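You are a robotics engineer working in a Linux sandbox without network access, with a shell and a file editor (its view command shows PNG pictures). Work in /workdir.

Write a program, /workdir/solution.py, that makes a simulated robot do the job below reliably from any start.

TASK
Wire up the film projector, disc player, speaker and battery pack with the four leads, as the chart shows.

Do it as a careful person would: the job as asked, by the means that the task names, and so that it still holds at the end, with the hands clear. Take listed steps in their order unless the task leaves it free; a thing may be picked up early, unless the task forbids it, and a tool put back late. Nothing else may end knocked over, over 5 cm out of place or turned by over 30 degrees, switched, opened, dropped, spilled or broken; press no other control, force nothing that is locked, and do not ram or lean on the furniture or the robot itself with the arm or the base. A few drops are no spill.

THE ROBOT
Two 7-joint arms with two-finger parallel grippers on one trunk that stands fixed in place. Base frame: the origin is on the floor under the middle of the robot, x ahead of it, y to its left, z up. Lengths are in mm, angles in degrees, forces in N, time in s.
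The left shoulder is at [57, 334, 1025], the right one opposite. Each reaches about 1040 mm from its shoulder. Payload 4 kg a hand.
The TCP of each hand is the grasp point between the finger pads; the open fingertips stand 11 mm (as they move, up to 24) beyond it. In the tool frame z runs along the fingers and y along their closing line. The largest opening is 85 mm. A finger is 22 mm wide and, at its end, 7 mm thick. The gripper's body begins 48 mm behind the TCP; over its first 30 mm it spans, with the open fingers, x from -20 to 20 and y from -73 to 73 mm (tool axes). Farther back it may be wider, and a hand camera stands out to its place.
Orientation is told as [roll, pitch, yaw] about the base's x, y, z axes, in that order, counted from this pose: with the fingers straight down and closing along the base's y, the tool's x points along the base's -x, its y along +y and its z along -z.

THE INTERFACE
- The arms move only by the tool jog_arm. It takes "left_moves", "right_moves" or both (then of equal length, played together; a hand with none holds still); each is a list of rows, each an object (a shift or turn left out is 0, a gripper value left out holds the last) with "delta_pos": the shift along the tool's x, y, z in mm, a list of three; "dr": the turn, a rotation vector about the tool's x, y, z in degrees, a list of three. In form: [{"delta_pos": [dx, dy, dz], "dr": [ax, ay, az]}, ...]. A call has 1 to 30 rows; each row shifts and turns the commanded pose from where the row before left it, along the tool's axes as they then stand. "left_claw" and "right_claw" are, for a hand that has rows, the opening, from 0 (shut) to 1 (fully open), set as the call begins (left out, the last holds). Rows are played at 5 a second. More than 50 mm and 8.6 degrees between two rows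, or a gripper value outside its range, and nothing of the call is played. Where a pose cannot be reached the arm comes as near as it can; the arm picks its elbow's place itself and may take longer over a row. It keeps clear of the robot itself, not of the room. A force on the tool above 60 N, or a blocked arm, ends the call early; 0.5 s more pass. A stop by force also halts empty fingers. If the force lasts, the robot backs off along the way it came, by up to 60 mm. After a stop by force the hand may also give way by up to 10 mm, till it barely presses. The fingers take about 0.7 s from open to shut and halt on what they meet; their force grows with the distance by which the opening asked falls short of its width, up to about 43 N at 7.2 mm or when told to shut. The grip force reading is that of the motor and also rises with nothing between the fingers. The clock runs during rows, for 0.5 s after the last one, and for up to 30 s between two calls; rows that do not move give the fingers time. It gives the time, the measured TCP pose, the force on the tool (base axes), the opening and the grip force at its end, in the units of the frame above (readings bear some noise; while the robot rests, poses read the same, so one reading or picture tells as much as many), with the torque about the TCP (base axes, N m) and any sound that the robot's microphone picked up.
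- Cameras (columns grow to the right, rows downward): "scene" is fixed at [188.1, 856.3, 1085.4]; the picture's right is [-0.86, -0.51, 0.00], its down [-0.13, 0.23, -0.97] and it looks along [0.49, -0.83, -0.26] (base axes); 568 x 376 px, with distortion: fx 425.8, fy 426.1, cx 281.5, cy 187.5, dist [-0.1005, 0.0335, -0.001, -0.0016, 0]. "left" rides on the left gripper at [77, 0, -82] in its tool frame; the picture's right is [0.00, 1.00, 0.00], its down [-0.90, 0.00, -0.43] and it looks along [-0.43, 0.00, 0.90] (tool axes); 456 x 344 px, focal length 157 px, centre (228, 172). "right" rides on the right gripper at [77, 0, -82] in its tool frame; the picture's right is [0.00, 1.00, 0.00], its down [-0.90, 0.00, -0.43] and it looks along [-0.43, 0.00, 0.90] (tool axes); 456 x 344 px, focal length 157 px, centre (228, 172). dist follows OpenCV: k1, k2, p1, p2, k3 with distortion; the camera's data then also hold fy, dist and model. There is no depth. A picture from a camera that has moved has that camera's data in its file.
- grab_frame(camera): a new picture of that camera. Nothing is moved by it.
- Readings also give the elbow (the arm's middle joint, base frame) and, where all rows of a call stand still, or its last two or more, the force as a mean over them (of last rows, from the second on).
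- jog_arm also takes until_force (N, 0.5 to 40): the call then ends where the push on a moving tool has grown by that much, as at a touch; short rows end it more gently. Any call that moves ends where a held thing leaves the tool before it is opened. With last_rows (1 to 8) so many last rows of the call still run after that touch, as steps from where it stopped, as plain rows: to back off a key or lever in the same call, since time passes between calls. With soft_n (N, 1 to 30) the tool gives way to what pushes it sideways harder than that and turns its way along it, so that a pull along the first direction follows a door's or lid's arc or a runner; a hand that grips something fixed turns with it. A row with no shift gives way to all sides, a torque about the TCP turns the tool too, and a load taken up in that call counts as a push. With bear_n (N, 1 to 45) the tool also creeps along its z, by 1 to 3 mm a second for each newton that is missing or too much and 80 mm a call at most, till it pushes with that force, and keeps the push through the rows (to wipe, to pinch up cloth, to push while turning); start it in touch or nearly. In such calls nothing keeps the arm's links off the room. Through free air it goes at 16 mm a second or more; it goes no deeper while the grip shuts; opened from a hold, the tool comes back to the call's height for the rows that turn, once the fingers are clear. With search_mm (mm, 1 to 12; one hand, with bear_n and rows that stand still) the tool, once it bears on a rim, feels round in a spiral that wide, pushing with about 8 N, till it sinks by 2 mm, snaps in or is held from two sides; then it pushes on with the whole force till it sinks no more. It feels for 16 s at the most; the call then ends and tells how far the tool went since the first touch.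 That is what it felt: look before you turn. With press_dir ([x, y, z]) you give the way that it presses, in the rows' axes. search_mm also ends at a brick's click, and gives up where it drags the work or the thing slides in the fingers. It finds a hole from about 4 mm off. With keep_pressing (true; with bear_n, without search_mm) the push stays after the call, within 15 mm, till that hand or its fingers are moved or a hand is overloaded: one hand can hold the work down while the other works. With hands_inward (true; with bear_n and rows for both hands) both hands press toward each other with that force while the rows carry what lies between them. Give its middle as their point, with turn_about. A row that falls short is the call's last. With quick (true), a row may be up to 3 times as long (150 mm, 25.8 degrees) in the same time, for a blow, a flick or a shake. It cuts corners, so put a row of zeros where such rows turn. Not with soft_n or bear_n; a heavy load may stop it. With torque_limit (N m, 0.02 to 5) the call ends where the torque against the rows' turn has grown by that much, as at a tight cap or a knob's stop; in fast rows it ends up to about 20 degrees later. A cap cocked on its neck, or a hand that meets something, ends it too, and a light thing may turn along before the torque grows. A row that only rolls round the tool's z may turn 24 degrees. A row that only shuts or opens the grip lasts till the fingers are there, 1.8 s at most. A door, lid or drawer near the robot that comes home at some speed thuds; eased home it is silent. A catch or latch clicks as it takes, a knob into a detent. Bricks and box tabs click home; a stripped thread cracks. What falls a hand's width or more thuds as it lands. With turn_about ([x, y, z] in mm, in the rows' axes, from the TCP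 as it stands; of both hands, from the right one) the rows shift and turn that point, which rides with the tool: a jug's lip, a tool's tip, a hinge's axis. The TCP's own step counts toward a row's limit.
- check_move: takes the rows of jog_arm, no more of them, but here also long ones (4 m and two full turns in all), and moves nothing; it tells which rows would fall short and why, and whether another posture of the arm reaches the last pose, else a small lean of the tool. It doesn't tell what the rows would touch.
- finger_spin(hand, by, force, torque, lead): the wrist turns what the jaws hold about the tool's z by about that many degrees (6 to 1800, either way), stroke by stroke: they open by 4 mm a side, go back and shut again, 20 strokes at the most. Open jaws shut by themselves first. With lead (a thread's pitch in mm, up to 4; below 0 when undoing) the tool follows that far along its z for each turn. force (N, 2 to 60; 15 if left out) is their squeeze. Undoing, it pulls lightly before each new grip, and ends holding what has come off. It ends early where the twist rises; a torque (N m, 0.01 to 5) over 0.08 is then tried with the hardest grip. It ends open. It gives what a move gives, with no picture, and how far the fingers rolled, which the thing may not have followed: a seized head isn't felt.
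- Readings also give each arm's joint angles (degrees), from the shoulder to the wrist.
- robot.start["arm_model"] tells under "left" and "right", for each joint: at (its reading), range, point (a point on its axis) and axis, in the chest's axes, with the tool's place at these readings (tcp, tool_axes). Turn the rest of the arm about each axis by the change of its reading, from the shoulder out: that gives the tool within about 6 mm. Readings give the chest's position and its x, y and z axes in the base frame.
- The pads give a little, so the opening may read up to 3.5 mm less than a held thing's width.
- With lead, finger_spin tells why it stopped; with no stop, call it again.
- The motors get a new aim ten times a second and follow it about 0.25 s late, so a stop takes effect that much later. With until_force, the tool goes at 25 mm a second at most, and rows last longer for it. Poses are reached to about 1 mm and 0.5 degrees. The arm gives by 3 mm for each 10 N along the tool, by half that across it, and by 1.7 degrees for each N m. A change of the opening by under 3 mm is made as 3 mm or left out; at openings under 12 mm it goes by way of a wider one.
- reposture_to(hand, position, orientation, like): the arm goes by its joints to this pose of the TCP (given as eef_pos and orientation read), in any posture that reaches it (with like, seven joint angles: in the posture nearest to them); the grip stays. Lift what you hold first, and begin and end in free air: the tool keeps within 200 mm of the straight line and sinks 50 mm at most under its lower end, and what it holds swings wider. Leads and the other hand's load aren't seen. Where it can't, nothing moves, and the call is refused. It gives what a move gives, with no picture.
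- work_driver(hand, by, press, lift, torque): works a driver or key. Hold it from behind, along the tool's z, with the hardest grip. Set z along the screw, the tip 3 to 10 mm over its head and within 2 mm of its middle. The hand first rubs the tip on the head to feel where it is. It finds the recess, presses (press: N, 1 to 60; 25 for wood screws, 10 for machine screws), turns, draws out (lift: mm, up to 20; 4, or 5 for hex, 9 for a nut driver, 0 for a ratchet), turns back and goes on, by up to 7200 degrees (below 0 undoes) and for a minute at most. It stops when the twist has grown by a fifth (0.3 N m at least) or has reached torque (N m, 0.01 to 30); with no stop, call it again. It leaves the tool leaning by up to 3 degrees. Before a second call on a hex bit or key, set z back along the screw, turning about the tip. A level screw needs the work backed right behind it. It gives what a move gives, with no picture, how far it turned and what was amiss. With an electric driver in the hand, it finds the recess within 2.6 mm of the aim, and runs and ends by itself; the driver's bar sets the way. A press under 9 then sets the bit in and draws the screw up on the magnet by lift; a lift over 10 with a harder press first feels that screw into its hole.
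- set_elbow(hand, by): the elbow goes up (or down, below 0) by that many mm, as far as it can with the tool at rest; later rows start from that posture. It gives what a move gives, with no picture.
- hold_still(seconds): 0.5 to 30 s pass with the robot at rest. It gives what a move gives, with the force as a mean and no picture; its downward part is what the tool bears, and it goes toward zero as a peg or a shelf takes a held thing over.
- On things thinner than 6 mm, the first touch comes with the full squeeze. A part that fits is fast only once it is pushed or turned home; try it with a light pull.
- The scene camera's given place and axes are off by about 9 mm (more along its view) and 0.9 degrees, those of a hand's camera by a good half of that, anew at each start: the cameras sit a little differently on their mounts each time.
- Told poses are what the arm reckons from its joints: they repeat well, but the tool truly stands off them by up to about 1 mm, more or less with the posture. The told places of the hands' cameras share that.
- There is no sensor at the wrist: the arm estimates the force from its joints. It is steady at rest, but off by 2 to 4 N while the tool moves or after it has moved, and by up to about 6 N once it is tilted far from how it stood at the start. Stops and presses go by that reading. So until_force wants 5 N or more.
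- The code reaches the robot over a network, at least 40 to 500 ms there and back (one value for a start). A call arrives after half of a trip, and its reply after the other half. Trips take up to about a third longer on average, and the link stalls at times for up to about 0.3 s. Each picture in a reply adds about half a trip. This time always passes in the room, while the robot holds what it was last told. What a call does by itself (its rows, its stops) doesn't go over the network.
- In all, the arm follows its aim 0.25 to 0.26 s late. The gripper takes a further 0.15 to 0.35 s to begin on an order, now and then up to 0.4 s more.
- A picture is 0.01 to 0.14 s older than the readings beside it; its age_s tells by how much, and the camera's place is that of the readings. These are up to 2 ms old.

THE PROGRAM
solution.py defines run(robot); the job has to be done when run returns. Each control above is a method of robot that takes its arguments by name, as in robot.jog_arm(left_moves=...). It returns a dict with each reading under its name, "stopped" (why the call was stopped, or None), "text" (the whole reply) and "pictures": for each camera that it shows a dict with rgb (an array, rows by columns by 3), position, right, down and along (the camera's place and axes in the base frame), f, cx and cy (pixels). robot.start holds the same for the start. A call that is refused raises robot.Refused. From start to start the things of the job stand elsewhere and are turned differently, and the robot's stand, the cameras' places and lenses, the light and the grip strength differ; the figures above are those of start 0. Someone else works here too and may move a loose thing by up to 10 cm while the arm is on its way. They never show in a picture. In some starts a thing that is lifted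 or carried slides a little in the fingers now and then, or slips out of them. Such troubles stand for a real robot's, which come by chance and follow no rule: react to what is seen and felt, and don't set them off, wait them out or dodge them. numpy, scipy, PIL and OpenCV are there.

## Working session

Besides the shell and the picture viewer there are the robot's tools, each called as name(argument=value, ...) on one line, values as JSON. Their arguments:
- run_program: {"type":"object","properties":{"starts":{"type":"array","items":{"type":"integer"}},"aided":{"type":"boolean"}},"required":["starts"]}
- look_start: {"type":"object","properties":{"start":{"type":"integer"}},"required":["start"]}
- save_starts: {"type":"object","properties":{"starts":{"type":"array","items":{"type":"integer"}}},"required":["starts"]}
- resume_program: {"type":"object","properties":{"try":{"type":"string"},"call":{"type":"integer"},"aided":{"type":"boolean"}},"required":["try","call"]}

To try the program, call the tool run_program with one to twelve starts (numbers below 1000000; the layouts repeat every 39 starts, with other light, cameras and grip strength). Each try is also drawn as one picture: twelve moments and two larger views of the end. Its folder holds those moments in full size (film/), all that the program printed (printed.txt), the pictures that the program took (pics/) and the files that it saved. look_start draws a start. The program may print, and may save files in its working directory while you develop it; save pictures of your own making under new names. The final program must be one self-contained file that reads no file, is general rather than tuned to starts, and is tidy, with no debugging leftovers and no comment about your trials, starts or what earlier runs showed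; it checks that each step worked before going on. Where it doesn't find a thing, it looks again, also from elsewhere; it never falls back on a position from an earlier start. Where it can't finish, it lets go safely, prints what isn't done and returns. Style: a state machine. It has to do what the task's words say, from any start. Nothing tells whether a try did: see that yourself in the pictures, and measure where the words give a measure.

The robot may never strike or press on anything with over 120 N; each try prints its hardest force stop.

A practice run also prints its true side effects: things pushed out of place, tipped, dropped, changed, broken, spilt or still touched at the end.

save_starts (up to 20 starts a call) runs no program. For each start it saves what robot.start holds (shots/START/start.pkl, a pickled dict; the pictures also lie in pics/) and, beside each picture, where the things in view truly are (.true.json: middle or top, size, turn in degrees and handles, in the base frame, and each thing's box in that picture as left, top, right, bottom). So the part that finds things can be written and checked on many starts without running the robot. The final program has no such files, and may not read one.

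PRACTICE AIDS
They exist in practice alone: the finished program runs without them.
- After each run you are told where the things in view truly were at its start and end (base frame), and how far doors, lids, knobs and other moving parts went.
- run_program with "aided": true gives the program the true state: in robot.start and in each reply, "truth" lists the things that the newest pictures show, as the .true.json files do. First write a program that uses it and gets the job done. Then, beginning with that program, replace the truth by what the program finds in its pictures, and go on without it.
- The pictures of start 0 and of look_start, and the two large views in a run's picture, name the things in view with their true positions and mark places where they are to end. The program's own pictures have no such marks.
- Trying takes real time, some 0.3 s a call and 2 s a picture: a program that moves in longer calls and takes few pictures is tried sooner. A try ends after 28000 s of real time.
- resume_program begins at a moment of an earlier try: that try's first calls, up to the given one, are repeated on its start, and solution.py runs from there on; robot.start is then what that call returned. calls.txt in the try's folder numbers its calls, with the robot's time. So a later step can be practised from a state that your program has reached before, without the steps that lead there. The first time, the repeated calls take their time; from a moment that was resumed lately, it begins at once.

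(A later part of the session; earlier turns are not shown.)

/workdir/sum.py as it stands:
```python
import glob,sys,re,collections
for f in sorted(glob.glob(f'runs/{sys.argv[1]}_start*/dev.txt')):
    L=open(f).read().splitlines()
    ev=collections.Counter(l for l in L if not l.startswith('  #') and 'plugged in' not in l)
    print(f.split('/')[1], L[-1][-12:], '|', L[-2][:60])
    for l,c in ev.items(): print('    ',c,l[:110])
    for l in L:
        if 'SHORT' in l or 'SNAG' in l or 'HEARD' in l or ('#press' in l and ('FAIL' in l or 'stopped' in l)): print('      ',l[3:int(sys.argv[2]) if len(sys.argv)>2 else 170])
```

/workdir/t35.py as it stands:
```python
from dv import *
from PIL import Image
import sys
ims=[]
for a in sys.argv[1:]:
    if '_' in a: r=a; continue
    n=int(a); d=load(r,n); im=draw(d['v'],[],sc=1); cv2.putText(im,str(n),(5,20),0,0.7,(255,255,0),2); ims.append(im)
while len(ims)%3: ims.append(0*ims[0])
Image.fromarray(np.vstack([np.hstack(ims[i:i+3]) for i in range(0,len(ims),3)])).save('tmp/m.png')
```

View /workdir/tmp/m.png

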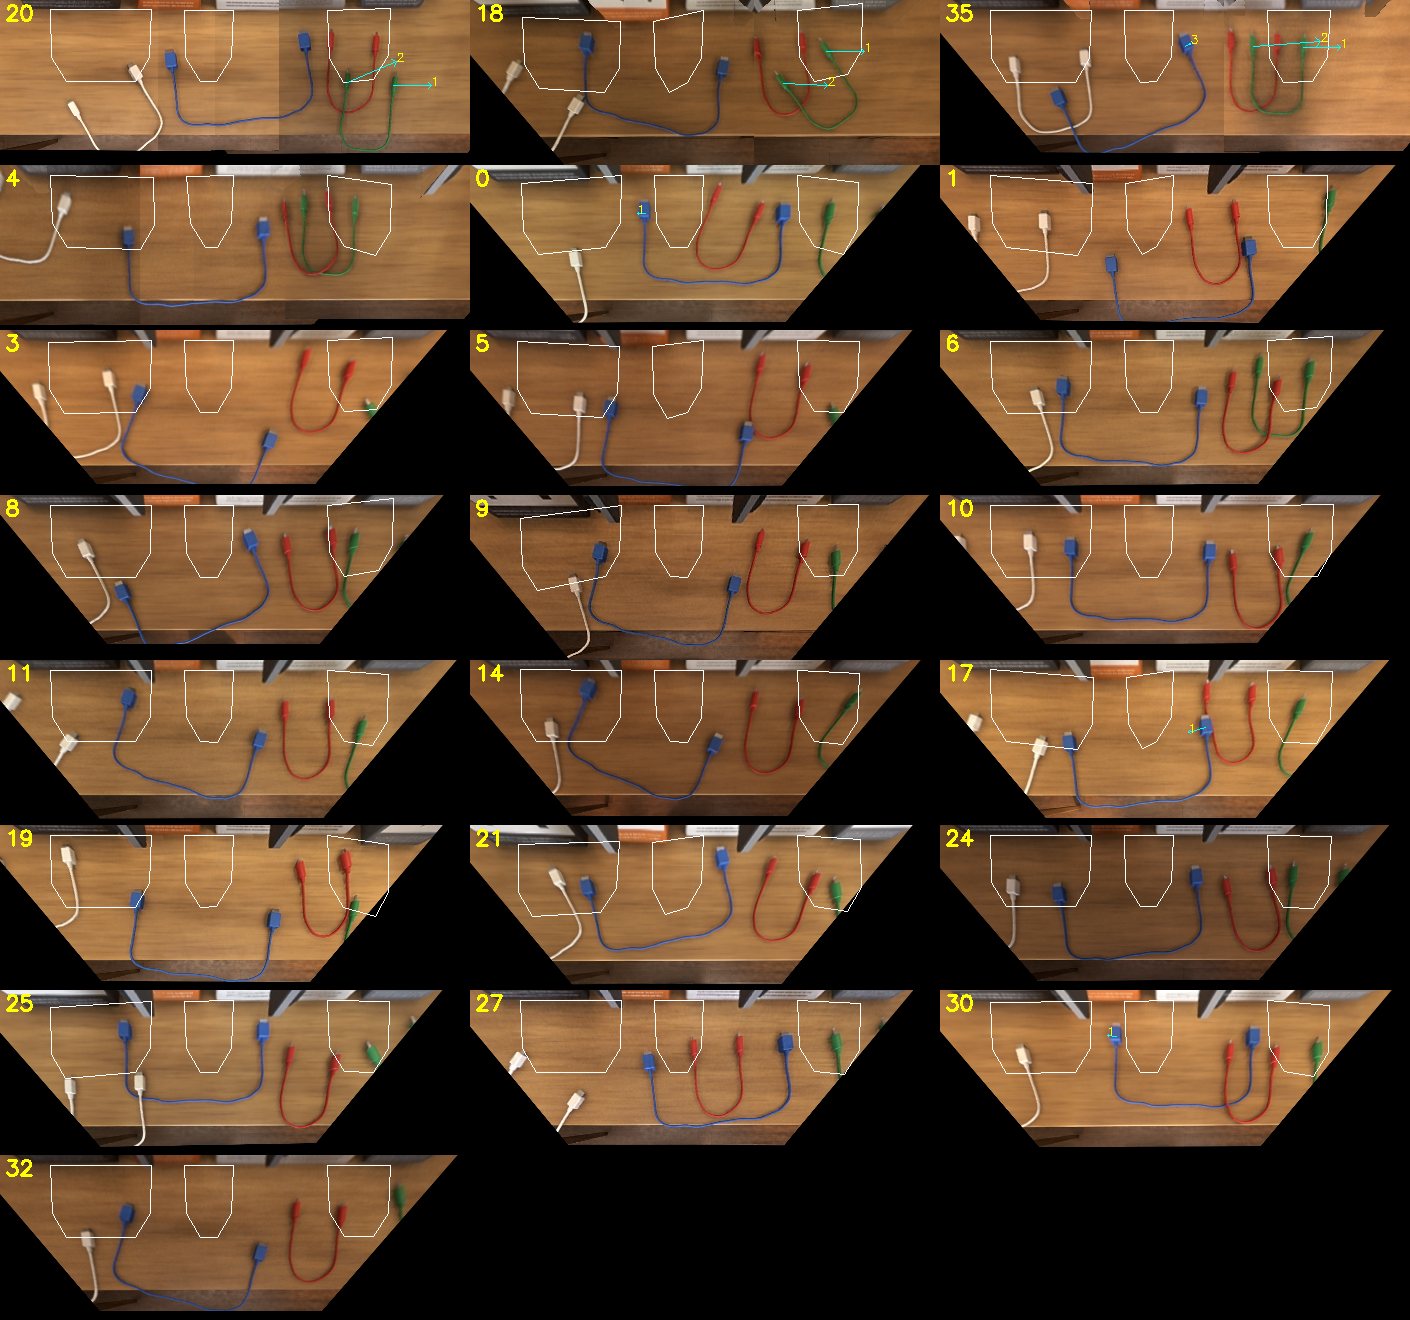

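run_program(starts=[16,25,13,0,1,3,5,6,27,30,34,37], aided=true)

```text
start 16: the program ran to its end; ended at 613 s after 423 calls; force stops 0; side effects: none; picture: runs/024_start16/film.png
truly, at the start (base frame, mm): white lead middle [585.0, 305.0, 742.0]; white plug middle [681.0, 370.0, 744.0], turned -93.0 degrees; white plug middle [674.0, 230.0, 745.0], turned -93.0 degrees; blue lead middle [531.0, -28.0, 743.0]; blue plug middle [613.0, 122.0, 746.0], turned -81.0 degrees; blue plug middle [655.0, -145.0, 746.0], turned -81.0 degrees; red lead middle [573.0, -158.0, 742.0]; red plug middle [656.0, -108.0, 746.0], turned -87.0 degrees; red plug middle [662.0, -198.0, 746.0], turned -87.0 degrees; green lead middle [568.0, -397.0, 742.0]; green plug middle [654.0, -340.0, 745.0], turned -86.0 degrees; green plug middle [662.0, -440.0, 745.0], turned -86.0 degrees; battery pack middle [786.0, 28.0, 788.0], turned -86.0 degrees
truly, at the end (base frame, mm): white lead middle [625.0, 167.0, 757.0]; white plug middle [714.0, 265.0, 776.0], turned -91.0 degrees; white plug middle [689.0, 55.0, 776.0], turned -87.0 degrees; blue lead middle [627.0, 11.0, 753.0]; blue plug middle [716.0, 175.0, 776.0], turned -90.0 degrees; blue plug middle [715.0, -163.0, 776.0], turned -91.0 degrees; red lead middle [620.0, -62.0, 762.0]; red plug middle [694.0, -11.0, 776.0], turned -86.0 degrees; red plug middle [716.0, -100.0, 776.0], turned -90.0 degrees; green lead middle [629.0, -353.0, 763.0]; green plug middle [717.0, -290.0, 776.0], turned -90.0 degrees; green plug middle [718.0, -415.0, 776.0], turned -90.0 degrees; red hoop middle [695.0, 787.0, 750.0], turned -90.0 degrees; speaker middle [810.0, -415.0, 825.0], turned -90.0 degrees
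All four leads are plugged in.

start 25: the program ran to its end; ended at 610 s after 416 calls; force stops 0; side effects: none; picture: runs/024_start25/film.png
truly, at the start (base frame, mm): white lead middle [418.0, 250.0, 739.0]; white plug middle [507.0, 323.0, 744.0], turned -88.0 degrees; white plug middle [515.0, 184.0, 746.0], turned -88.0 degrees; blue lead middle [510.0, 79.0, 742.0]; blue plug middle [616.0, 213.0, 746.0], turned -90.0 degrees; blue plug middle [615.0, -57.0, 746.0], turned -90.0 degrees; red lead middle [475.0, -140.0, 742.0]; red plug middle [568.0, -110.0, 746.0], turned -100.0 degrees; red plug middle [553.0, -199.0, 746.0], turned -100.0 degrees; green lead middle [518.0, -361.0, 742.0]; green plug middle [574.0, -274.0, 745.0], turned -62.0 degrees; green plug middle [621.0, -362.0, 745.0], turned -62.0 degrees; disc player middle [748.0, 320.0, 774.0], turned -90.0 degrees; battery pack middle [760.0, 130.0, 788.0], turned -90.0 degrees
truly, at the end (base frame, mm): white lead middle [581.0, 265.0, 762.0]; white plug middle [665.0, 363.0, 776.0], turned -89.0 degrees; white plug middle [666.0, 165.0, 777.0], turned -92.0 degrees; blue lead middle [579.0, 106.0, 752.0]; blue plug middle [666.0, 274.0, 776.0], turned -90.0 degrees; blue plug middle [666.0, -62.0, 776.0], turned -90.0 degrees; red lead middle [581.0, 51.0, 762.0]; red plug middle [665.0, 98.0, 776.0], turned -90.0 degrees; red plug middle [666.0, 1.0, 776.0], turned -90.0 degrees; green lead middle [580.0, -249.0, 762.0]; green plug middle [667.0, -189.0, 776.0], turned -90.0 degrees; green plug middle [668.0, -315.0, 776.0], turned -90.0 degrees
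All four leads are plugged in.

start 13: the program ran to its end; ended at 534 s after 391 calls; force stops 0; side effects: none; picture: runs/024_start13/film.png
truly, at the start (base frame, mm): white lead middle [533.0, 283.0, 744.0]; white plug middle [628.0, 351.0, 744.0], turned -91.0 degrees; white plug middle [625.0, 211.0, 745.0], turned -92.0 degrees; blue lead middle [510.0, 187.0, 742.0]; blue plug middle [654.0, 281.0, 746.0], turned -109.0 degrees; blue plug middle [569.0, 25.0, 746.0], turned -109.0 degrees; red lead middle [598.0, -93.0, 742.0]; red plug middle [688.0, -57.0, 746.0], turned -96.0 degrees; red plug middle [679.0, -146.0, 746.0], turned -96.0 degrees; green lead middle [541.0, -282.0, 742.0]; green plug middle [624.0, -222.0, 745.0], turned -83.0 degrees; green plug middle [637.0, -321.0, 745.0], turned -83.0 degrees; speaker middle [810.0, -265.0, 825.0], turned -90.0 degrees; film projector middle [821.0, -45.0, 788.0], turned -90.0 degrees
truly, at the end (base frame, mm): white lead middle [631.0, 315.0, 762.0]; white plug middle [715.0, 415.0, 776.0], turned -90.0 degrees; white plug middle [715.0, 214.0, 776.0], turned -92.0 degrees; blue lead middle [629.0, 156.0, 753.0]; blue plug middle [716.0, 325.0, 776.0], turned -90.0 degrees; blue plug middle [716.0, -12.0, 776.0], turned -90.0 degrees; red lead middle [632.0, 100.0, 761.0]; red plug middle [716.0, 147.0, 776.0], turned -89.0 degrees; red plug middle [717.0, 51.0, 776.0], turned -90.0 degrees; green lead middle [630.0, -199.0, 762.0]; green plug middle [718.0, -139.0, 776.0], turned -90.0 degrees; green plug middle [717.0, -265.0, 776.0], turned -90.0 degrees
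All four leads are plugged in.

start 0: the program ran to its end; ended at 615 s after 448 calls; force stops 0; side effects: none; picture: runs/024_start0/film.png
truly, at the start (base frame, mm): white lead middle [457.0, 356.0, 738.0]; white plug middle [537.0, 439.0, 745.0], turned -81.0 degrees; white plug middle [560.0, 301.0, 745.0], turned -81.0 degrees; blue lead middle [546.0, 33.0, 742.0]; blue plug middle [654.0, 166.0, 746.0], turned -91.0 degrees; blue plug middle [648.0, -104.0, 746.0], turned -91.0 degrees; red lead middle [589.0, 18.0, 742.0]; red plug middle [686.0, 26.0, 746.0], turned -113.0 degrees; red plug middle [651.0, -57.0, 746.0], turned -113.0 degrees; green lead middle [558.0, -234.0, 742.0]; green plug middle [654.0, -197.0, 745.0], turned -98.0 degrees; green plug middle [640.0, -296.0, 745.0], turned -98.0 degrees
truly, at the end (base frame, mm): white lead middle [633.0, 313.0, 757.0]; white plug middle [715.0, 412.0, 776.0], turned -90.0 degrees; white plug middle [716.0, 212.0, 775.0], turned -90.0 degrees; blue lead middle [628.0, 155.0, 754.0]; blue plug middle [716.0, 322.0, 776.0], turned -90.0 degrees; blue plug middle [716.0, -13.0, 776.0], turned -90.0 degrees; red lead middle [631.0, 100.0, 762.0]; red plug middle [716.0, 147.0, 776.0], turned -90.0 degrees; red plug middle [716.0, 50.0, 776.0], turned -90.0 degrees; green lead middle [631.0, -202.0, 763.0]; green plug middle [719.0, -140.0, 776.0], turned -90.0 degrees; green plug middle [718.0, -265.0, 776.0], turned -90.0 degrees
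All four leads are plugged in.

start 1: the program ran to its end; ended at 603 s after 397 calls; force stops 0; side effects: none; picture: runs/024_start1/film.png
truly, at the start (base frame, mm): white lead middle [489.0, 321.0, 742.0]; white plug middle [580.0, 393.0, 744.0], turned -89.0 degrees; white plug middle [584.0, 253.0, 745.0], turned -89.0 degrees; blue lead middle [413.0, -26.0, 731.0]; blue plug middle [499.0, 122.0, 746.0], turned -84.0 degrees; blue plug middle [531.0, -147.0, 746.0], turned -83.0 degrees; red lead middle [512.0, -87.0, 742.0]; red plug middle [592.0, -31.0, 746.0], turned -82.0 degrees; red plug middle [604.0, -120.0, 746.0], turned -82.0 degrees; green lead middle [534.0, -345.0, 742.0]; green plug middle [630.0, -306.0, 745.0], turned -97.0 degrees; green plug middle [618.0, -406.0, 745.0], turned -97.0 degrees; battery pack middle [744.0, 129.0, 788.0], turned -89.0 degrees; disc player middle [760.0, 320.0, 774.0], turned -90.0 degrees; film projector middle [771.0, -95.0, 788.0], turned -90.0 degrees
truly, at the end (base frame, mm): white lead middle [584.0, 263.0, 758.0]; white plug middle [665.0, 365.0, 776.0], turned -90.0 degrees; white plug middle [666.0, 160.0, 775.0], turned -90.0 degrees; blue lead middle [579.0, 107.0, 753.0]; blue plug middle [666.0, 275.0, 776.0], turned -90.0 degrees; blue plug middle [666.0, -63.0, 776.0], turned -90.0 degrees; red lead middle [580.0, 48.0, 763.0]; red plug middle [666.0, 94.0, 776.0], turned -90.0 degrees; red plug middle [666.0, 0.0, 776.0], turned -90.0 degrees; green lead middle [580.0, -250.0, 761.0]; green plug middle [667.0, -190.0, 776.0], turned -90.0 degrees; green plug middle [668.0, -315.0, 776.0], turned -90.0 degrees
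All four leads are plugged in.

start 3: the program ran to its end; ended at 678 s after 419 calls; force stops 0; side effects: none; picture: runs/024_start3/film.png
truly, at the start (base frame, mm): white lead middle [494.0, 297.0, 742.0]; white plug middle [573.0, 381.0, 744.0], turned -80.0 degrees; white plug middle [597.0, 244.0, 745.0], turned -80.0 degrees; blue lead middle [425.0, 93.0, 735.0]; blue plug middle [569.0, 184.0, 746.0], turned -110.0 degrees; blue plug middle [478.0, -70.0, 746.0], turned -110.0 degrees; red lead middle [544.0, -161.0, 742.0]; red plug middle [639.0, -139.0, 746.0], turned -105.0 degrees; red plug middle [616.0, -226.0, 746.0], turned -105.0 degrees; green lead middle [487.0, -360.0, 742.0]; green plug middle [539.0, -271.0, 745.0], turned -59.0 degrees; green plug middle [590.0, -357.0, 745.0], turned -59.0 degrees; battery pack middle [760.0, 130.0, 788.0], turned -90.0 degrees; disc player middle [757.0, 322.0, 774.0], turned -91.0 degrees
truly, at the end (base frame, mm): white lead middle [583.0, 266.0, 758.0]; white plug middle [665.0, 366.0, 776.0], turned -90.0 degrees; white plug middle [665.0, 164.0, 776.0], turned -91.0 degrees; blue lead middle [579.0, 109.0, 753.0]; blue plug middle [666.0, 276.0, 776.0], turned -91.0 degrees; blue plug middle [666.0, -63.0, 776.0], turned -91.0 degrees; red lead middle [580.0, 50.0, 761.0]; red plug middle [665.0, 97.0, 776.0], turned -90.0 degrees; red plug middle [665.0, 0.0, 776.0], turned -90.0 degrees; green lead middle [581.0, -250.0, 762.0]; green plug middle [669.0, -190.0, 776.0], turned -90.0 degrees; green plug middle [669.0, -315.0, 776.0], turned -90.0 degrees
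All four leads are plugged in.

start 5: the program ran to its end; ended at 831 s after 465 calls; force stops 0; side effects: none; picture: runs/024_start5/film.png
truly, at the start (base frame, mm): white lead middle [463.0, 421.0, 742.0]; white plug middle [561.0, 482.0, 744.0], turned -95.0 degrees; white plug middle [550.0, 343.0, 745.0], turned -95.0 degrees; blue lead middle [416.0, 168.0, 731.0]; blue plug middle [541.0, 282.0, 746.0], turned -100.0 degrees; blue plug middle [492.0, 17.0, 746.0], turned -99.0 degrees; red lead middle [533.0, -38.0, 742.0]; red plug middle [628.0, -11.0, 746.0], turned -101.0 degrees; red plug middle [608.0, -99.0, 746.0], turned -101.0 degrees; green lead middle [455.0, -227.0, 742.0]; green plug middle [530.0, -157.0, 745.0], turned -76.0 degrees; green plug middle [555.0, -254.0, 745.0], turned -76.0 degrees; battery pack middle [748.0, 232.0, 788.0], turned -91.0 degrees; speaker middle [760.0, -215.0, 825.0], turned -90.0 degrees; disc player middle [757.0, 422.0, 774.0], turned -92.0 degrees
truly, at the end (base frame, mm): white lead middle [577.0, 370.0, 756.0]; white plug middle [665.0, 463.0, 775.0], turned -85.0 degrees; white plug middle [654.0, 266.0, 776.0], turned -91.0 degrees; blue lead middle [576.0, 211.0, 755.0]; blue plug middle [665.0, 375.0, 777.0], turned -91.0 degrees; blue plug middle [666.0, 37.0, 776.0], turned -90.0 degrees; red lead middle [576.0, 149.0, 762.0]; red plug middle [654.0, 200.0, 776.0], turned -90.0 degrees; red plug middle [666.0, 100.0, 776.0], turned -90.0 degrees; green lead middle [580.0, -153.0, 763.0]; green plug middle [668.0, -90.0, 776.0], turned -90.0 degrees; green plug middle [668.0, -215.0, 776.0], turned -90.0 degrees; disc player middle [761.0, 420.0, 774.0], turned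 -90.0 degrees
All four leads are plugged in.

start 6: the program ran to its end; ended at 586 s after 466 calls; force stops 0; side effects: none; picture: runs/024_start6/film.png
truly, at the start (base frame, mm): white lead middle [456.0, 311.0, 742.0]; white plug middle [529.0, 402.0, 744.0], turned -76.0 degrees; white plug middle [564.0, 266.0, 745.0], turned -76.0 degrees; blue lead middle [468.0, 89.0, 742.0]; blue plug middle [584.0, 215.0, 746.0], turned -95.0 degrees; blue plug middle [562.0, -54.0, 746.0], turned -95.0 degrees; red lead middle [503.0, -145.0, 744.0]; red plug middle [596.0, -115.0, 746.0], turned -100.0 degrees; red plug middle [581.0, -203.0, 746.0], turned -100.0 degrees; green lead middle [533.0, -212.0, 742.0]; green plug middle [627.0, -169.0, 745.0], turned -95.0 degrees; green plug middle [619.0, -269.0, 745.0], turned -95.0 degrees; speaker middle [760.0, -315.0, 825.0], turned -90.0 degrees; film projector middle [771.0, -95.0, 788.0], turned -90.0 degrees; battery pack middle [760.0, 130.0, 788.0], turned -90.0 degrees
truly, at the end (base frame, mm): white lead middle [583.0, 264.0, 757.0]; white plug middle [665.0, 364.0, 775.0], turned -88.0 degrees; white plug middle [665.0, 163.0, 776.0], turned -90.0 degrees; blue lead middle [579.0, 108.0, 754.0]; blue plug middle [666.0, 275.0, 776.0], turned -90.0 degrees; blue plug middle [666.0, -63.0, 776.0], turned -90.0 degrees; red lead middle [581.0, 48.0, 761.0]; red plug middle [664.0, 97.0, 776.0], turned -90.0 degrees; red plug middle [667.0, 0.0, 776.0], turned -90.0 degrees; green lead middle [580.0, -251.0, 763.0]; green plug middle [669.0, -190.0, 776.0], turned -90.0 degrees; green plug middle [667.0, -315.0, 776.0], turned -90.0 degrees
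All four leads are plugged in.

start 27: the program ran to its end; ended at 645 s after 435 calls; force stops 0; side effects: none; picture: runs/024_start27/film.png
truly, at the start (base frame, mm): white lead middle [493.0, 363.0, 741.0]; white plug middle [609.0, 366.0, 744.0], turned -126.0 degrees; white plug middle [528.0, 252.0, 745.0], turned -126.0 degrees; blue lead middle [517.0, -40.0, 742.0]; blue plug middle [603.0, 107.0, 746.0], turned -82.0 degrees; blue plug middle [639.0, -160.0, 746.0], turned -82.0 degrees; red lead middle [548.0, -32.0, 742.0]; red plug middle [631.0, 19.0, 746.0], turned -86.0 degrees; red plug middle [637.0, -70.0, 746.0], turned -86.0 degrees; green lead middle [568.0, -328.0, 742.0]; green plug middle [646.0, -261.0, 745.0], turned -78.0 degrees; green plug middle [667.0, -359.0, 745.0], turned -78.0 degrees; speaker middle [810.0, -315.0, 825.0], turned -90.0 degrees; battery pack middle [810.0, 130.0, 788.0], turned -90.0 degrees
truly, at the end (base frame, mm): white lead middle [633.0, 264.0, 757.0]; white plug middle [714.0, 364.0, 775.0], turned -88.0 degrees; white plug middle [716.0, 163.0, 776.0], turned -90.0 degrees; blue lead middle [629.0, 108.0, 753.0]; blue plug middle [716.0, 275.0, 776.0], turned -90.0 degrees; blue plug middle [716.0, -62.0, 776.0], turned -90.0 degrees; red lead middle [631.0, 51.0, 763.0]; red plug middle [716.0, 97.0, 776.0], turned -89.0 degrees; red plug middle [717.0, 1.0, 776.0], turned -90.0 degrees; green lead middle [631.0, -253.0, 763.0]; green plug middle [718.0, -189.0, 776.0], turned -90.0 degrees
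All four leads are plugged in.

start 30: the program ran to its end; ended at 581 s after 412 calls; force stops 0; side effects: none; picture: runs/024_start30/film.png
truly, at the start (base frame, mm): white lead middle [462.0, 339.0, 742.0]; white plug middle [534.0, 430.0, 744.0], turned -76.0 degrees; white plug middle [569.0, 294.0, 745.0], turned -76.0 degrees; blue lead middle [501.0, -19.0, 742.0]; blue plug middle [610.0, 113.0, 746.0], turned -91.0 degrees; blue plug middle [603.0, -157.0, 746.0], turned -91.0 degrees; red lead middle [485.0, -148.0, 744.0]; red plug middle [575.0, -112.0, 746.0], turned -95.0 degrees; red plug middle [567.0, -201.0, 746.0], turned -95.0 degrees; green lead middle [489.0, -336.0, 742.0]; green plug middle [580.0, -287.0, 745.0], turned -90.0 degrees; green plug middle [579.0, -386.0, 745.0], turned -90.0 degrees
truly, at the end (base frame, mm): white lead middle [582.0, 265.0, 757.0]; white plug middle [664.0, 364.0, 775.0], turned -88.0 degrees; white plug middle [666.0, 164.0, 776.0], turned -91.0 degrees; blue lead middle [578.0, 105.0, 754.0]; blue plug middle [666.0, 274.0, 776.0], turned -88.0 degrees; blue plug middle [666.0, -63.0, 776.0], turned -90.0 degrees; red lead middle [581.0, 51.0, 761.0]; red plug middle [666.0, 98.0, 776.0], turned -90.0 degrees; red plug middle [666.0, 0.0, 776.0], turned -89.0 degrees; green lead middle [581.0, -249.0, 762.0]; green plug middle [669.0, -190.0, 776.0], turned -90.0 degrees; green plug middle [668.0, -315.0, 776.0], turned -90.0 degrees
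All four leads are plugged in.

start 34: the program ran to its end; ended at 571 s after 417 calls; force stops 0; side effects: none; picture: runs/024_start34/film.png
truly, at the start (base frame, mm): white lead middle [514.0, 357.0, 742.0]; white plug middle [624.0, 391.0, 744.0], turned -110.0 degrees; white plug middle [577.0, 259.0, 745.0], turned -110.0 degrees; blue lead middle [486.0, 23.0, 742.0]; blue plug middle [631.0, 113.0, 746.0], turned -110.0 degrees; blue plug middle [538.0, -141.0, 746.0], turned -110.0 degrees; red lead middle [534.0, -57.0, 742.0]; red plug middle [617.0, -6.0, 746.0], turned -86.0 degrees; red plug middle [623.0, -96.0, 746.0], turned -86.0 degrees; green lead middle [496.0, -363.0, 742.0]; green plug middle [570.0, -291.0, 745.0], turned -75.0 degrees; green plug middle [596.0, -388.0, 745.0], turned -75.0 degrees; speaker middle [743.0, -313.0, 825.0], turned -92.0 degrees; film projector middle [771.0, -95.0, 788.0], turned -90.0 degrees; battery pack middle [760.0, 130.0, 788.0], turned -90.0 degrees
truly, at the end (base frame, mm): white lead middle [583.0, 265.0, 758.0]; white plug middle [665.0, 365.0, 776.0], turned -90.0 degrees; white plug middle [665.0, 163.0, 776.0], turned -91.0 degrees; blue lead middle [578.0, 107.0, 754.0]; blue plug middle [666.0, 275.0, 776.0], turned -89.0 degrees; blue plug middle [665.0, -63.0, 776.0], turned -91.0 degrees; red lead middle [580.0, 50.0, 762.0]; red plug middle [665.0, 97.0, 776.0], turned -90.0 degrees; red plug middle [666.0, 0.0, 776.0], turned -90.0 degrees; green lead middle [574.0, -241.0, 761.0]; green plug middle [669.0, -190.0, 776.0], turned -90.0 degrees; green plug middle [653.0, -310.0, 776.0], turned -92.0 degrees; speaker middle [747.0, -313.0, 825.0], turned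 -92.0 degrees
All four leads are plugged in.

start 37: the program ran to its end; ended at 542 s after 398 calls; force stops 0; side effects: none; picture: runs/024_start37/film.png
truly, at the start (base frame, mm): white lead middle [514.0, 333.0, 742.0]; white plug middle [577.0, 429.0, 744.0], turned -71.0 degrees; white plug middle [625.0, 298.0, 745.0], turned -71.0 degrees; blue lead middle [472.0, 33.0, 742.0]; blue plug middle [512.0, 199.0, 746.0], turned -66.0 degrees; blue plug middle [623.0, -47.0, 746.0], turned -66.0 degrees; red lead middle [502.0, -170.0, 742.0]; red plug middle [585.0, -119.0, 746.0], turned -86.0 degrees; red plug middle [591.0, -209.0, 746.0], turned -86.0 degrees; green lead middle [527.0, -345.0, 742.0]; green plug middle [601.0, -272.0, 745.0], turned -74.0 degrees; green plug middle [628.0, -369.0, 745.0], turned -74.0 degrees; battery pack middle [760.0, 130.0, 788.0], turned -90.0 degrees; disc player middle [760.0, 320.0, 774.0], turned -90.0 degrees; film projector middle [771.0, -95.0, 788.0], turned -90.0 degrees
truly, at the end (base frame, mm): white lead middle [582.0, 264.0, 757.0]; white plug middle [664.0, 363.0, 775.0], turned -86.0 degrees; white plug middle [665.0, 164.0, 776.0], turned -92.0 degrees; blue lead middle [578.0, 107.0, 753.0]; blue plug middle [665.0, 275.0, 776.0], turned -90.0 degrees; blue plug middle [666.0, -62.0, 776.0], turned -90.0 degrees; red lead middle [581.0, 51.0, 763.0]; red plug middle [666.0, 97.0, 776.0], turned -90.0 degrees; red plug middle [666.0, 1.0, 776.0], turned -90.0 degrees; green lead middle [581.0, -249.0, 762.0]; green plug middle [668.0, -189.0, 776.0], turned -90.0 degrees; green plug middle [668.0, -315.0, 776.0], turned -90.0 degrees
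All four leads are plugged in.
```

```bash
cd /workdir; python sum.py 024 | cut -c1-200 | head -90; grep -h '#plan.*\(SHIFT\|TUG\)' runs/024_start*/dev.txt | cut -c1-150
```

```text
024_start0  v108 t=615  | All four leads are plugged in.
     1 VIDEO OUT of the disc player: the plug is moved out of the other leads' way
024_start1  v100 t=603  | All four leads are plugged in.
024_start13 E v98 t=534  | All four leads are plugged in.
024_start16  v113 t=613  | All four leads are plugged in.
     1 VIDEO IN of the film projector: the plug is moved out of the other leads' way
     1 VIDEO OUT of the disc player: the plug is moved out of the other leads' way
024_start25  v104 t=610  | All four leads are plugged in.
     1 5 V of the battery pack: the plug is laid down to be taken anew
024_start27  v108 t=645  | All four leads are plugged in.
     1 VIDEO IN of the film projector: the plug has slid in the fingers
     1 VIDEO IN of the film projector: the plug is laid down to be taken anew
     1 VIDEO OUT of the disc player: the plug is laid down to be taken anew
024_start3  v102 t=678  | All four leads are plugged in.
     1 VIDEO OUT of the disc player: the plug is moved out of the other leads' way
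024_start30  v103 t=581  | All four leads are plugged in.
     1 VIDEO OUT of the disc player: the plug is moved out of the other leads' way
024_start34  v107 t=571  | All four leads are plugged in.
     2 VIDEO OUT of the disc player: the plug is moved out of the other leads' way
024_start37  v101 t=542  | All four leads are plugged in.
     1 VIDEO OUT of the disc player: the plug is moved out of the other leads' way
024_start5  v105 t=831  | All four leads are plugged in.
     1 VIDEO OUT of the disc player: the plug is moved out of the other leads' way
     1 VIDEO OUT of the disc player: the plug hasn't snapped home
     1 VIDEO OUT of the disc player: pressed home
       press HDMI FAIL   w 21.1 maxF 25 lat [14.8  5.3] off [3.5 0.3] -0.6:6(0.0) 0.3:9(-0.0) 0.9:12(0.3) 2.1:16(0.3) 4.1:18(0.0) 5.5:16(-0.0) 6.6:15(0.3) 6.8:18(0.3) 6.8:20(
024_start6  v111 t=586  | All four leads are plugged in.
     1 19 V IN of the film projector: the plug hasn't snapped home
     1 19 V IN of the film projector: the plug isn't in the socket
     1 VIDEO OUT of the disc player: the plug is moved out of the other leads' way
       press barrel FAIL   w 11.5 maxF 27 lat [7.  4.2] off [1.3 0.4] 0.4:-2(0.4) 3.5:-1(-0.3) 5.7:1(0.0) 5.7:7(0.1) 5.7:11(0.1) 5.7:13(0.0) 6.5:13(0.2) 6.6:13(0.3) 6.6:15(0.
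  #plan left SHIFT [-14.5   0. ] 0.8 6 6 [653.3 165.5 764.5  -0.9  -0. ] [654.6 181.2] inway
  #plan right SHIFT [-14.5   0. ] 0.8 6 6 [ 655.6 -143.8  764.5    9.8   -0. ] [645.2  22.2] inway
  #plan left SHIFT [-14.5   0. ] 0.8 6 6 [610.2 123.  764.3   8.2  -0. ] [566.6  26.7] inway
  #plan left SHIFT [-13.   0.] 5.199999999999999 3 3 [506.6 167.8 768.9 -60.6  -0. ] [567.4 162.6] 
  #plan left TUG [-43.   0.] 0.5 4 4 [573.  113.5 764.7  -7.1  -0. ] [544.7 159.2] 
  #plan left SHIFT [-14.5   0. ] 0.8 6 6 [568.4 181.2 765.1  16.4  -0. ] [549.4 135. ] inway
  #plan left SHIFT [-14.5   0. ] 0.8 6 6 [608.9 113.6 763.2  -1.2  -0. ] [611.  132.4] inway
  #plan left SHIFT [-14.5   0. ] 0.8 6 6 [631.1 113.5 764.4 -19.9  -0. ] [588.4 177.9] inway
  #plan left SHIFT [-14.5   0. ] 0.8 6 6 [587.1 176.  764.4  11.6  -0. ] [556.2 140.1] inway
  #plan left SHIFT [-14.5   0. ] 0.8 6 6 [510.2 201.7 765.2  14.   -0. ] [496.3 218.8] inway
  #plan left SHIFT [-14.5   0. ] 0.8 6 6 [539.5 278.4 765.   17.9  -0. ] [537.5 240.3] inway
  #plan left SHIFT [-14.5   0. ] 0.8 6 6 [582.7 214.7 764.2   1.6  -0. ] [538.9 139.8] inway
```

```bash
cd /workdir && grep -n -B7 -A12 'FAIL' runs/024_start6/dev.txt | cut -c1-420; echo; grep -n -B5 -A8 'FAIL' runs/024_start5/dev.txt | cut -c1-420; echo; grep -n -A40 'SOUND OUT of the film projector: plugged' runs/024_start27/dev.txt | grep -v '#sees\|#press' | cut -c1-200
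```

```text
19-  #search red [('barrel', array([ 567.2, -131.4]), -73, 0.83)]
20-  #plan right PLUG_IN [-21.   0.] 0.8 5 1.2 [ 564.3 -117.5  767.5  -75.2   20. ] False 
21-  #hold w 11.5 None true-est [-3.9 -0.9  4. ] dyaw -0 dpitch -3
22-  #grip -> SIGHT v34 t=133 right
23-  #hold w 11.5 [-0.2 -0.8] true-est [-4.3 -0.1  3.1] dyaw 2 dpitch -3
24-  #sees True [679.8 -94.8   0.2] [680. -95.  -0.] true-est [-4.3  0.4  3.6] dyaw -1 dpitch -3
25-  #sees True [679.7 -94.7   0.4] [680. -95.  -0.] true-est [-4.4  0.   3.6] dyaw -0 dpitch -3
26:  #press barrel FAIL   w 11.5 maxF 27 lat [7.  4.2] off [1.3 0.4] 0.4:-2(0.4) 3.5:-1(-0.3) 5.7:1(0.0) 5.7:7(0.1) 5.7:11(0.1) 5.7:13(0.0) 6.5:13(0.2) 6.6:13(0.3) 6.6:15(0.3) 6.6:19(0.2) 6.6:22(0.2) 6.6:26(0.2) 6.6:25(0.2) 6.6:25(0.2) 6.6:25(0.2) 6.6:23(0.2) 6.6:25(0.3) 6.6:25(0.3) 6.7:26(0.2) 6.7:27(0.2) 6.7:27(0.2)
27-  #push -> RELEASE v37 t=175 right
28-19 V IN of the film projector: the plug hasn't snapped home
29-  #locate film projector True v38 [679.9 -94.6  -0.1] [680. -95.  -0.]
30-  #seated 19 V IN of the film projector v39 (array([-11.4,   4.9,   0. ]), 8, 0.82, 'true-est [  2.1  -0.7 -30. ] dyaw 1 dpitch 0')
31-19 V IN of the film projector: the plug isn't in the socket
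32-  #reseat -> CHOOSE v39 t=193 right
33-  #search red [('barrel', array([654.5,   2.4]), 9, 0.74)]
34-  #plan left PLUG_IN [-14.5   0. ] 0.8 6 6 [647.    1.6 766.8   8.9  20. ] False 
35-  #hold w 11.5 None true-est [ 1.9 -0.2  0.7] dyaw -0 dpitch 0
36-  #grip -> SIGHT v43 t=216 left
37-  #hold w 11.5 [-0.2 -0.2] true-est [ 2.3 -0.3  0.3] dyaw -3 dpitch -0
38-  #sees True [679.4 -94.7  -0.3] [680. -95.  -0.] true-est [ 1.4 -0.3 -0.1] dyaw 1 dpitch 0

98-  #hold w 21.1 None true-est [ 1.8  0.7 -0.1] dyaw -0 dpitch -0
99-  #grip -> SIGHT v88 t=654 left
100-  #hold w 21.1 [-1.  -1.5] true-est [ 1.9 -0.2 -0.6] dyaw -0 dpitch 0
101-  #sees True [677.6 423.4  -1.4] [678.  423.8  -2. ] true-est [ 1.2  0.6 -0.4] dyaw -0 dpitch 0
102-  #sees True [677.8 423.5  -1.3] [678.  423.8  -2. ] true-est [1.6 0.  0.3] dyaw -0 dpitch 0
103:  #press HDMI FAIL   w 21.1 maxF 25 lat [14.8  5.3] off [3.5 0.3] -0.6:6(0.0) 0.3:9(-0.0) 0.9:12(0.3) 2.1:16(0.3) 4.1:18(0.0) 5.5:16(-0.0) 6.6:15(0.3) 6.8:18(0.3) 6.8:20(0.3) 7.0:23(0.2) 7.2:23(0.1) 7.3:24(0.2) 7.4:23(0.2) 7.4:22(0.2) 7.5:22(0.3) 7.6:22(0.3) 7.6:23(0.3) 7.6:25(0.1) 7.7:24(0.2) 7.7:24(0.2) 7.7:24(0.2) 7.7:24(0.2)
104-  #push -> RELEASE v91 t=724 left
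105-VIDEO OUT of the disc player: the plug hasn't snapped home
106-  #locate disc player True v92 [680.3 423.5   0.1] [681. 420.  -0.]
107-  #seated VIDEO OUT of the disc player v93 (array([-4.9, -3.2,  0. ]), -1, 0.93, 'true-est [ 2.1  0.5 -0.1] dyaw 0 dpitch 0')
108-  #press HDMI SNAP snap  w 6.6 maxF 30 lat [2.1 3.9] off [1.5 2.7] 5.1:5(-0.4) 5.0:12(0.6) 5.0:15(0.7) 5.3:17(2.0) 5.4:21(2.2) 5.4:24(1.4) 6.7:25(-0.9) 7.8:26(-2.7) 8.1:29(-2.4) 9.1:30(0.5)
109-VIDEO OUT of the disc player: pressed home
110-  #reseat -> CHOOSE v93 t=780 left
111-  #locate speaker True v94 [ 679.1 -214.3    0.1] [ 681. -215.   -0.]

52:SOUND OUT of the film projector: plugged in
53-  #search blue [('HDMI', array([601.7, 106.8]), 7, 0.88), ('HDMI', array([ 638.8, -161.1]), 5, 0.82)]
54-  #search white [('USB-C', array([608.6, 365.2]), -36, 0.88), ('USB-A', array([527.8, 251.2]), -35, 0.89)]
55-  #clear -> CHOOSE v57 t=310 
56-  #search blue [('HDMI', array([602.5, 107.4]), 8, 0.91), ('HDMI', array([ 639.8, -160.3]), 6, 0.88)]
57-  #plan right PLUG_IN [-14.5   0. ] 0.8 6 6 [ 629.2 -161.4  767.9    7.8   20. ] False 
58-  #hold w 20.8 None true-est [ 2.1 -0.2 -0.7] dyaw 0 dpitch -0
59-  #grip -> SIGHT v62 t=349 right
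60-  #hold w 20.8 [ 7.  -1.5] true-est [ 3.   0.3 -0.7] dyaw 0 dpitch 0
61-VIDEO IN of the film projector: the plug has slid in the fingers
62-VIDEO IN of the film projector: the plug is laid down to be taken anew
63-  #lay_down -> CHOOSE v64 t=362 right
64-  #search blue [('HDMI', array([602. , 109.9]), -5, 0.92), ('HDMI', array([618.2, -77.8]), 17, 0.9)]
65-  #plan right PLUG_IN [-14.5   0. ] 0.8 6 6 [608.2 -80.3 767.9  17.3  20. ] False 
66-  #hold w 20.8 None true-est [ 2.4  0.3 -0.7] dyaw -0 dpitch -0
67-  #grip -> SIGHT v68 t=393 right
68-  #hold w 21.1 [-0.8 -0.5] true-est [ 3.1 -0.2 -0.6] dyaw 0 dpitch -1
72-  #push -> RELEASE v71 t=421 right
73-VIDEO IN of the film projector: plugged in
74-  #search white [('USB-C', array([608.7, 365.1]), -36, 0.87), ('USB-A', array([527.5, 251.4]), -36, 0.9)]
75-  #search blue [('HDMI', array([601.5, 110.2]), -7, 0.91)]
76-  #clear -> CHOOSE v73 t=434 
77-  #search white [('USB-C', array([608.8, 364.8]), -36, 0.87), ('USB-A', array([527.1, 251.4]), -36, 0.89)]
78-  #plan left PLUG_IN [-14.5   0. ] 0.8 6 6 [600.7 371.  767.3 -35.8  20. ] False 
79-  #hold w 12.8 None true-est [1.7 0.4 0.7] dyaw -0 dpitch -0
80-  #grip -> SIGHT v77 t=457 left
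81-  #hold w 12.8 [0.2 0.5] true-est [ 2.2 -0.1  0.2] dyaw 0 dpitch 0
85-  #push -> RELEASE v80 t=476 left
86-5 V IN of the disc player: plugged in
87-  #search white [('USB-A', array([530.8, 251.3]), -53, 0.89)]
88-  #plan left PLUG_IN [-14.5   0. ] 0.8 6 6 [524.8 259.8 767.2 -53.2  20. ] False 
89-  #hold w 16.8 None true-est [0.1 0.6 0.2] dyaw 0 dpitch 0
90-  #grip -> SIGHT v84 t=499 left
91-  #hold w 17.2 [ 1.8 -0.5] true-est [0.4 0.1 0.5] dyaw -0 dpitch 0
```

```bash
cd /workdir && tail -32 runs/024_start27/dev.txt | grep -v '#sees\|#press\|#seated\|#locate' | cut -c1-200; python t35.py 024_start27 88 89 90 91 92 93
```

```text
  #push -> RELEASE v87 t=523 left
5 V of the battery pack: plugged in
  #search blue [('HDMI', array([601.7, 110.2]), -7, 0.93)]
  #plan left TUG [-43.   0.] 0.5 4 4 [573.  113.5 764.7  -7.1  -0. ] [544.7 159.2] 
  #grip -> LAY_DOWN v89 t=540 left
VIDEO OUT of the disc player: the plug is laid down to be taken anew
  #lay_down -> CHOOSE v89 t=549 left
  #search blue [('HDMI', array([550.9, 175. ]), 5, 0.93)]
  #plan left PLUG_IN [-14.5   0. ] 0.8 6 6 [541.8 174.3 767.    4.9  20. ] False 
  #hold w 20.8 None true-est [2.4 0.1 0.2] dyaw 0 dpitch -0
  #grip -> SIGHT v93 t=565 left
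  #hold w 20.8 [-1.2 -1. ] true-est [1.5 0.1 0.2] dyaw 0 dpitch 0
  #push -> RELEASE v96 t=597 left
VIDEO OUT of the disc player: plugged in
  #inspect -> FINISH v108 t=641 
All four leads are plugged in.
  #finish -> DONE v108 t=645 
```

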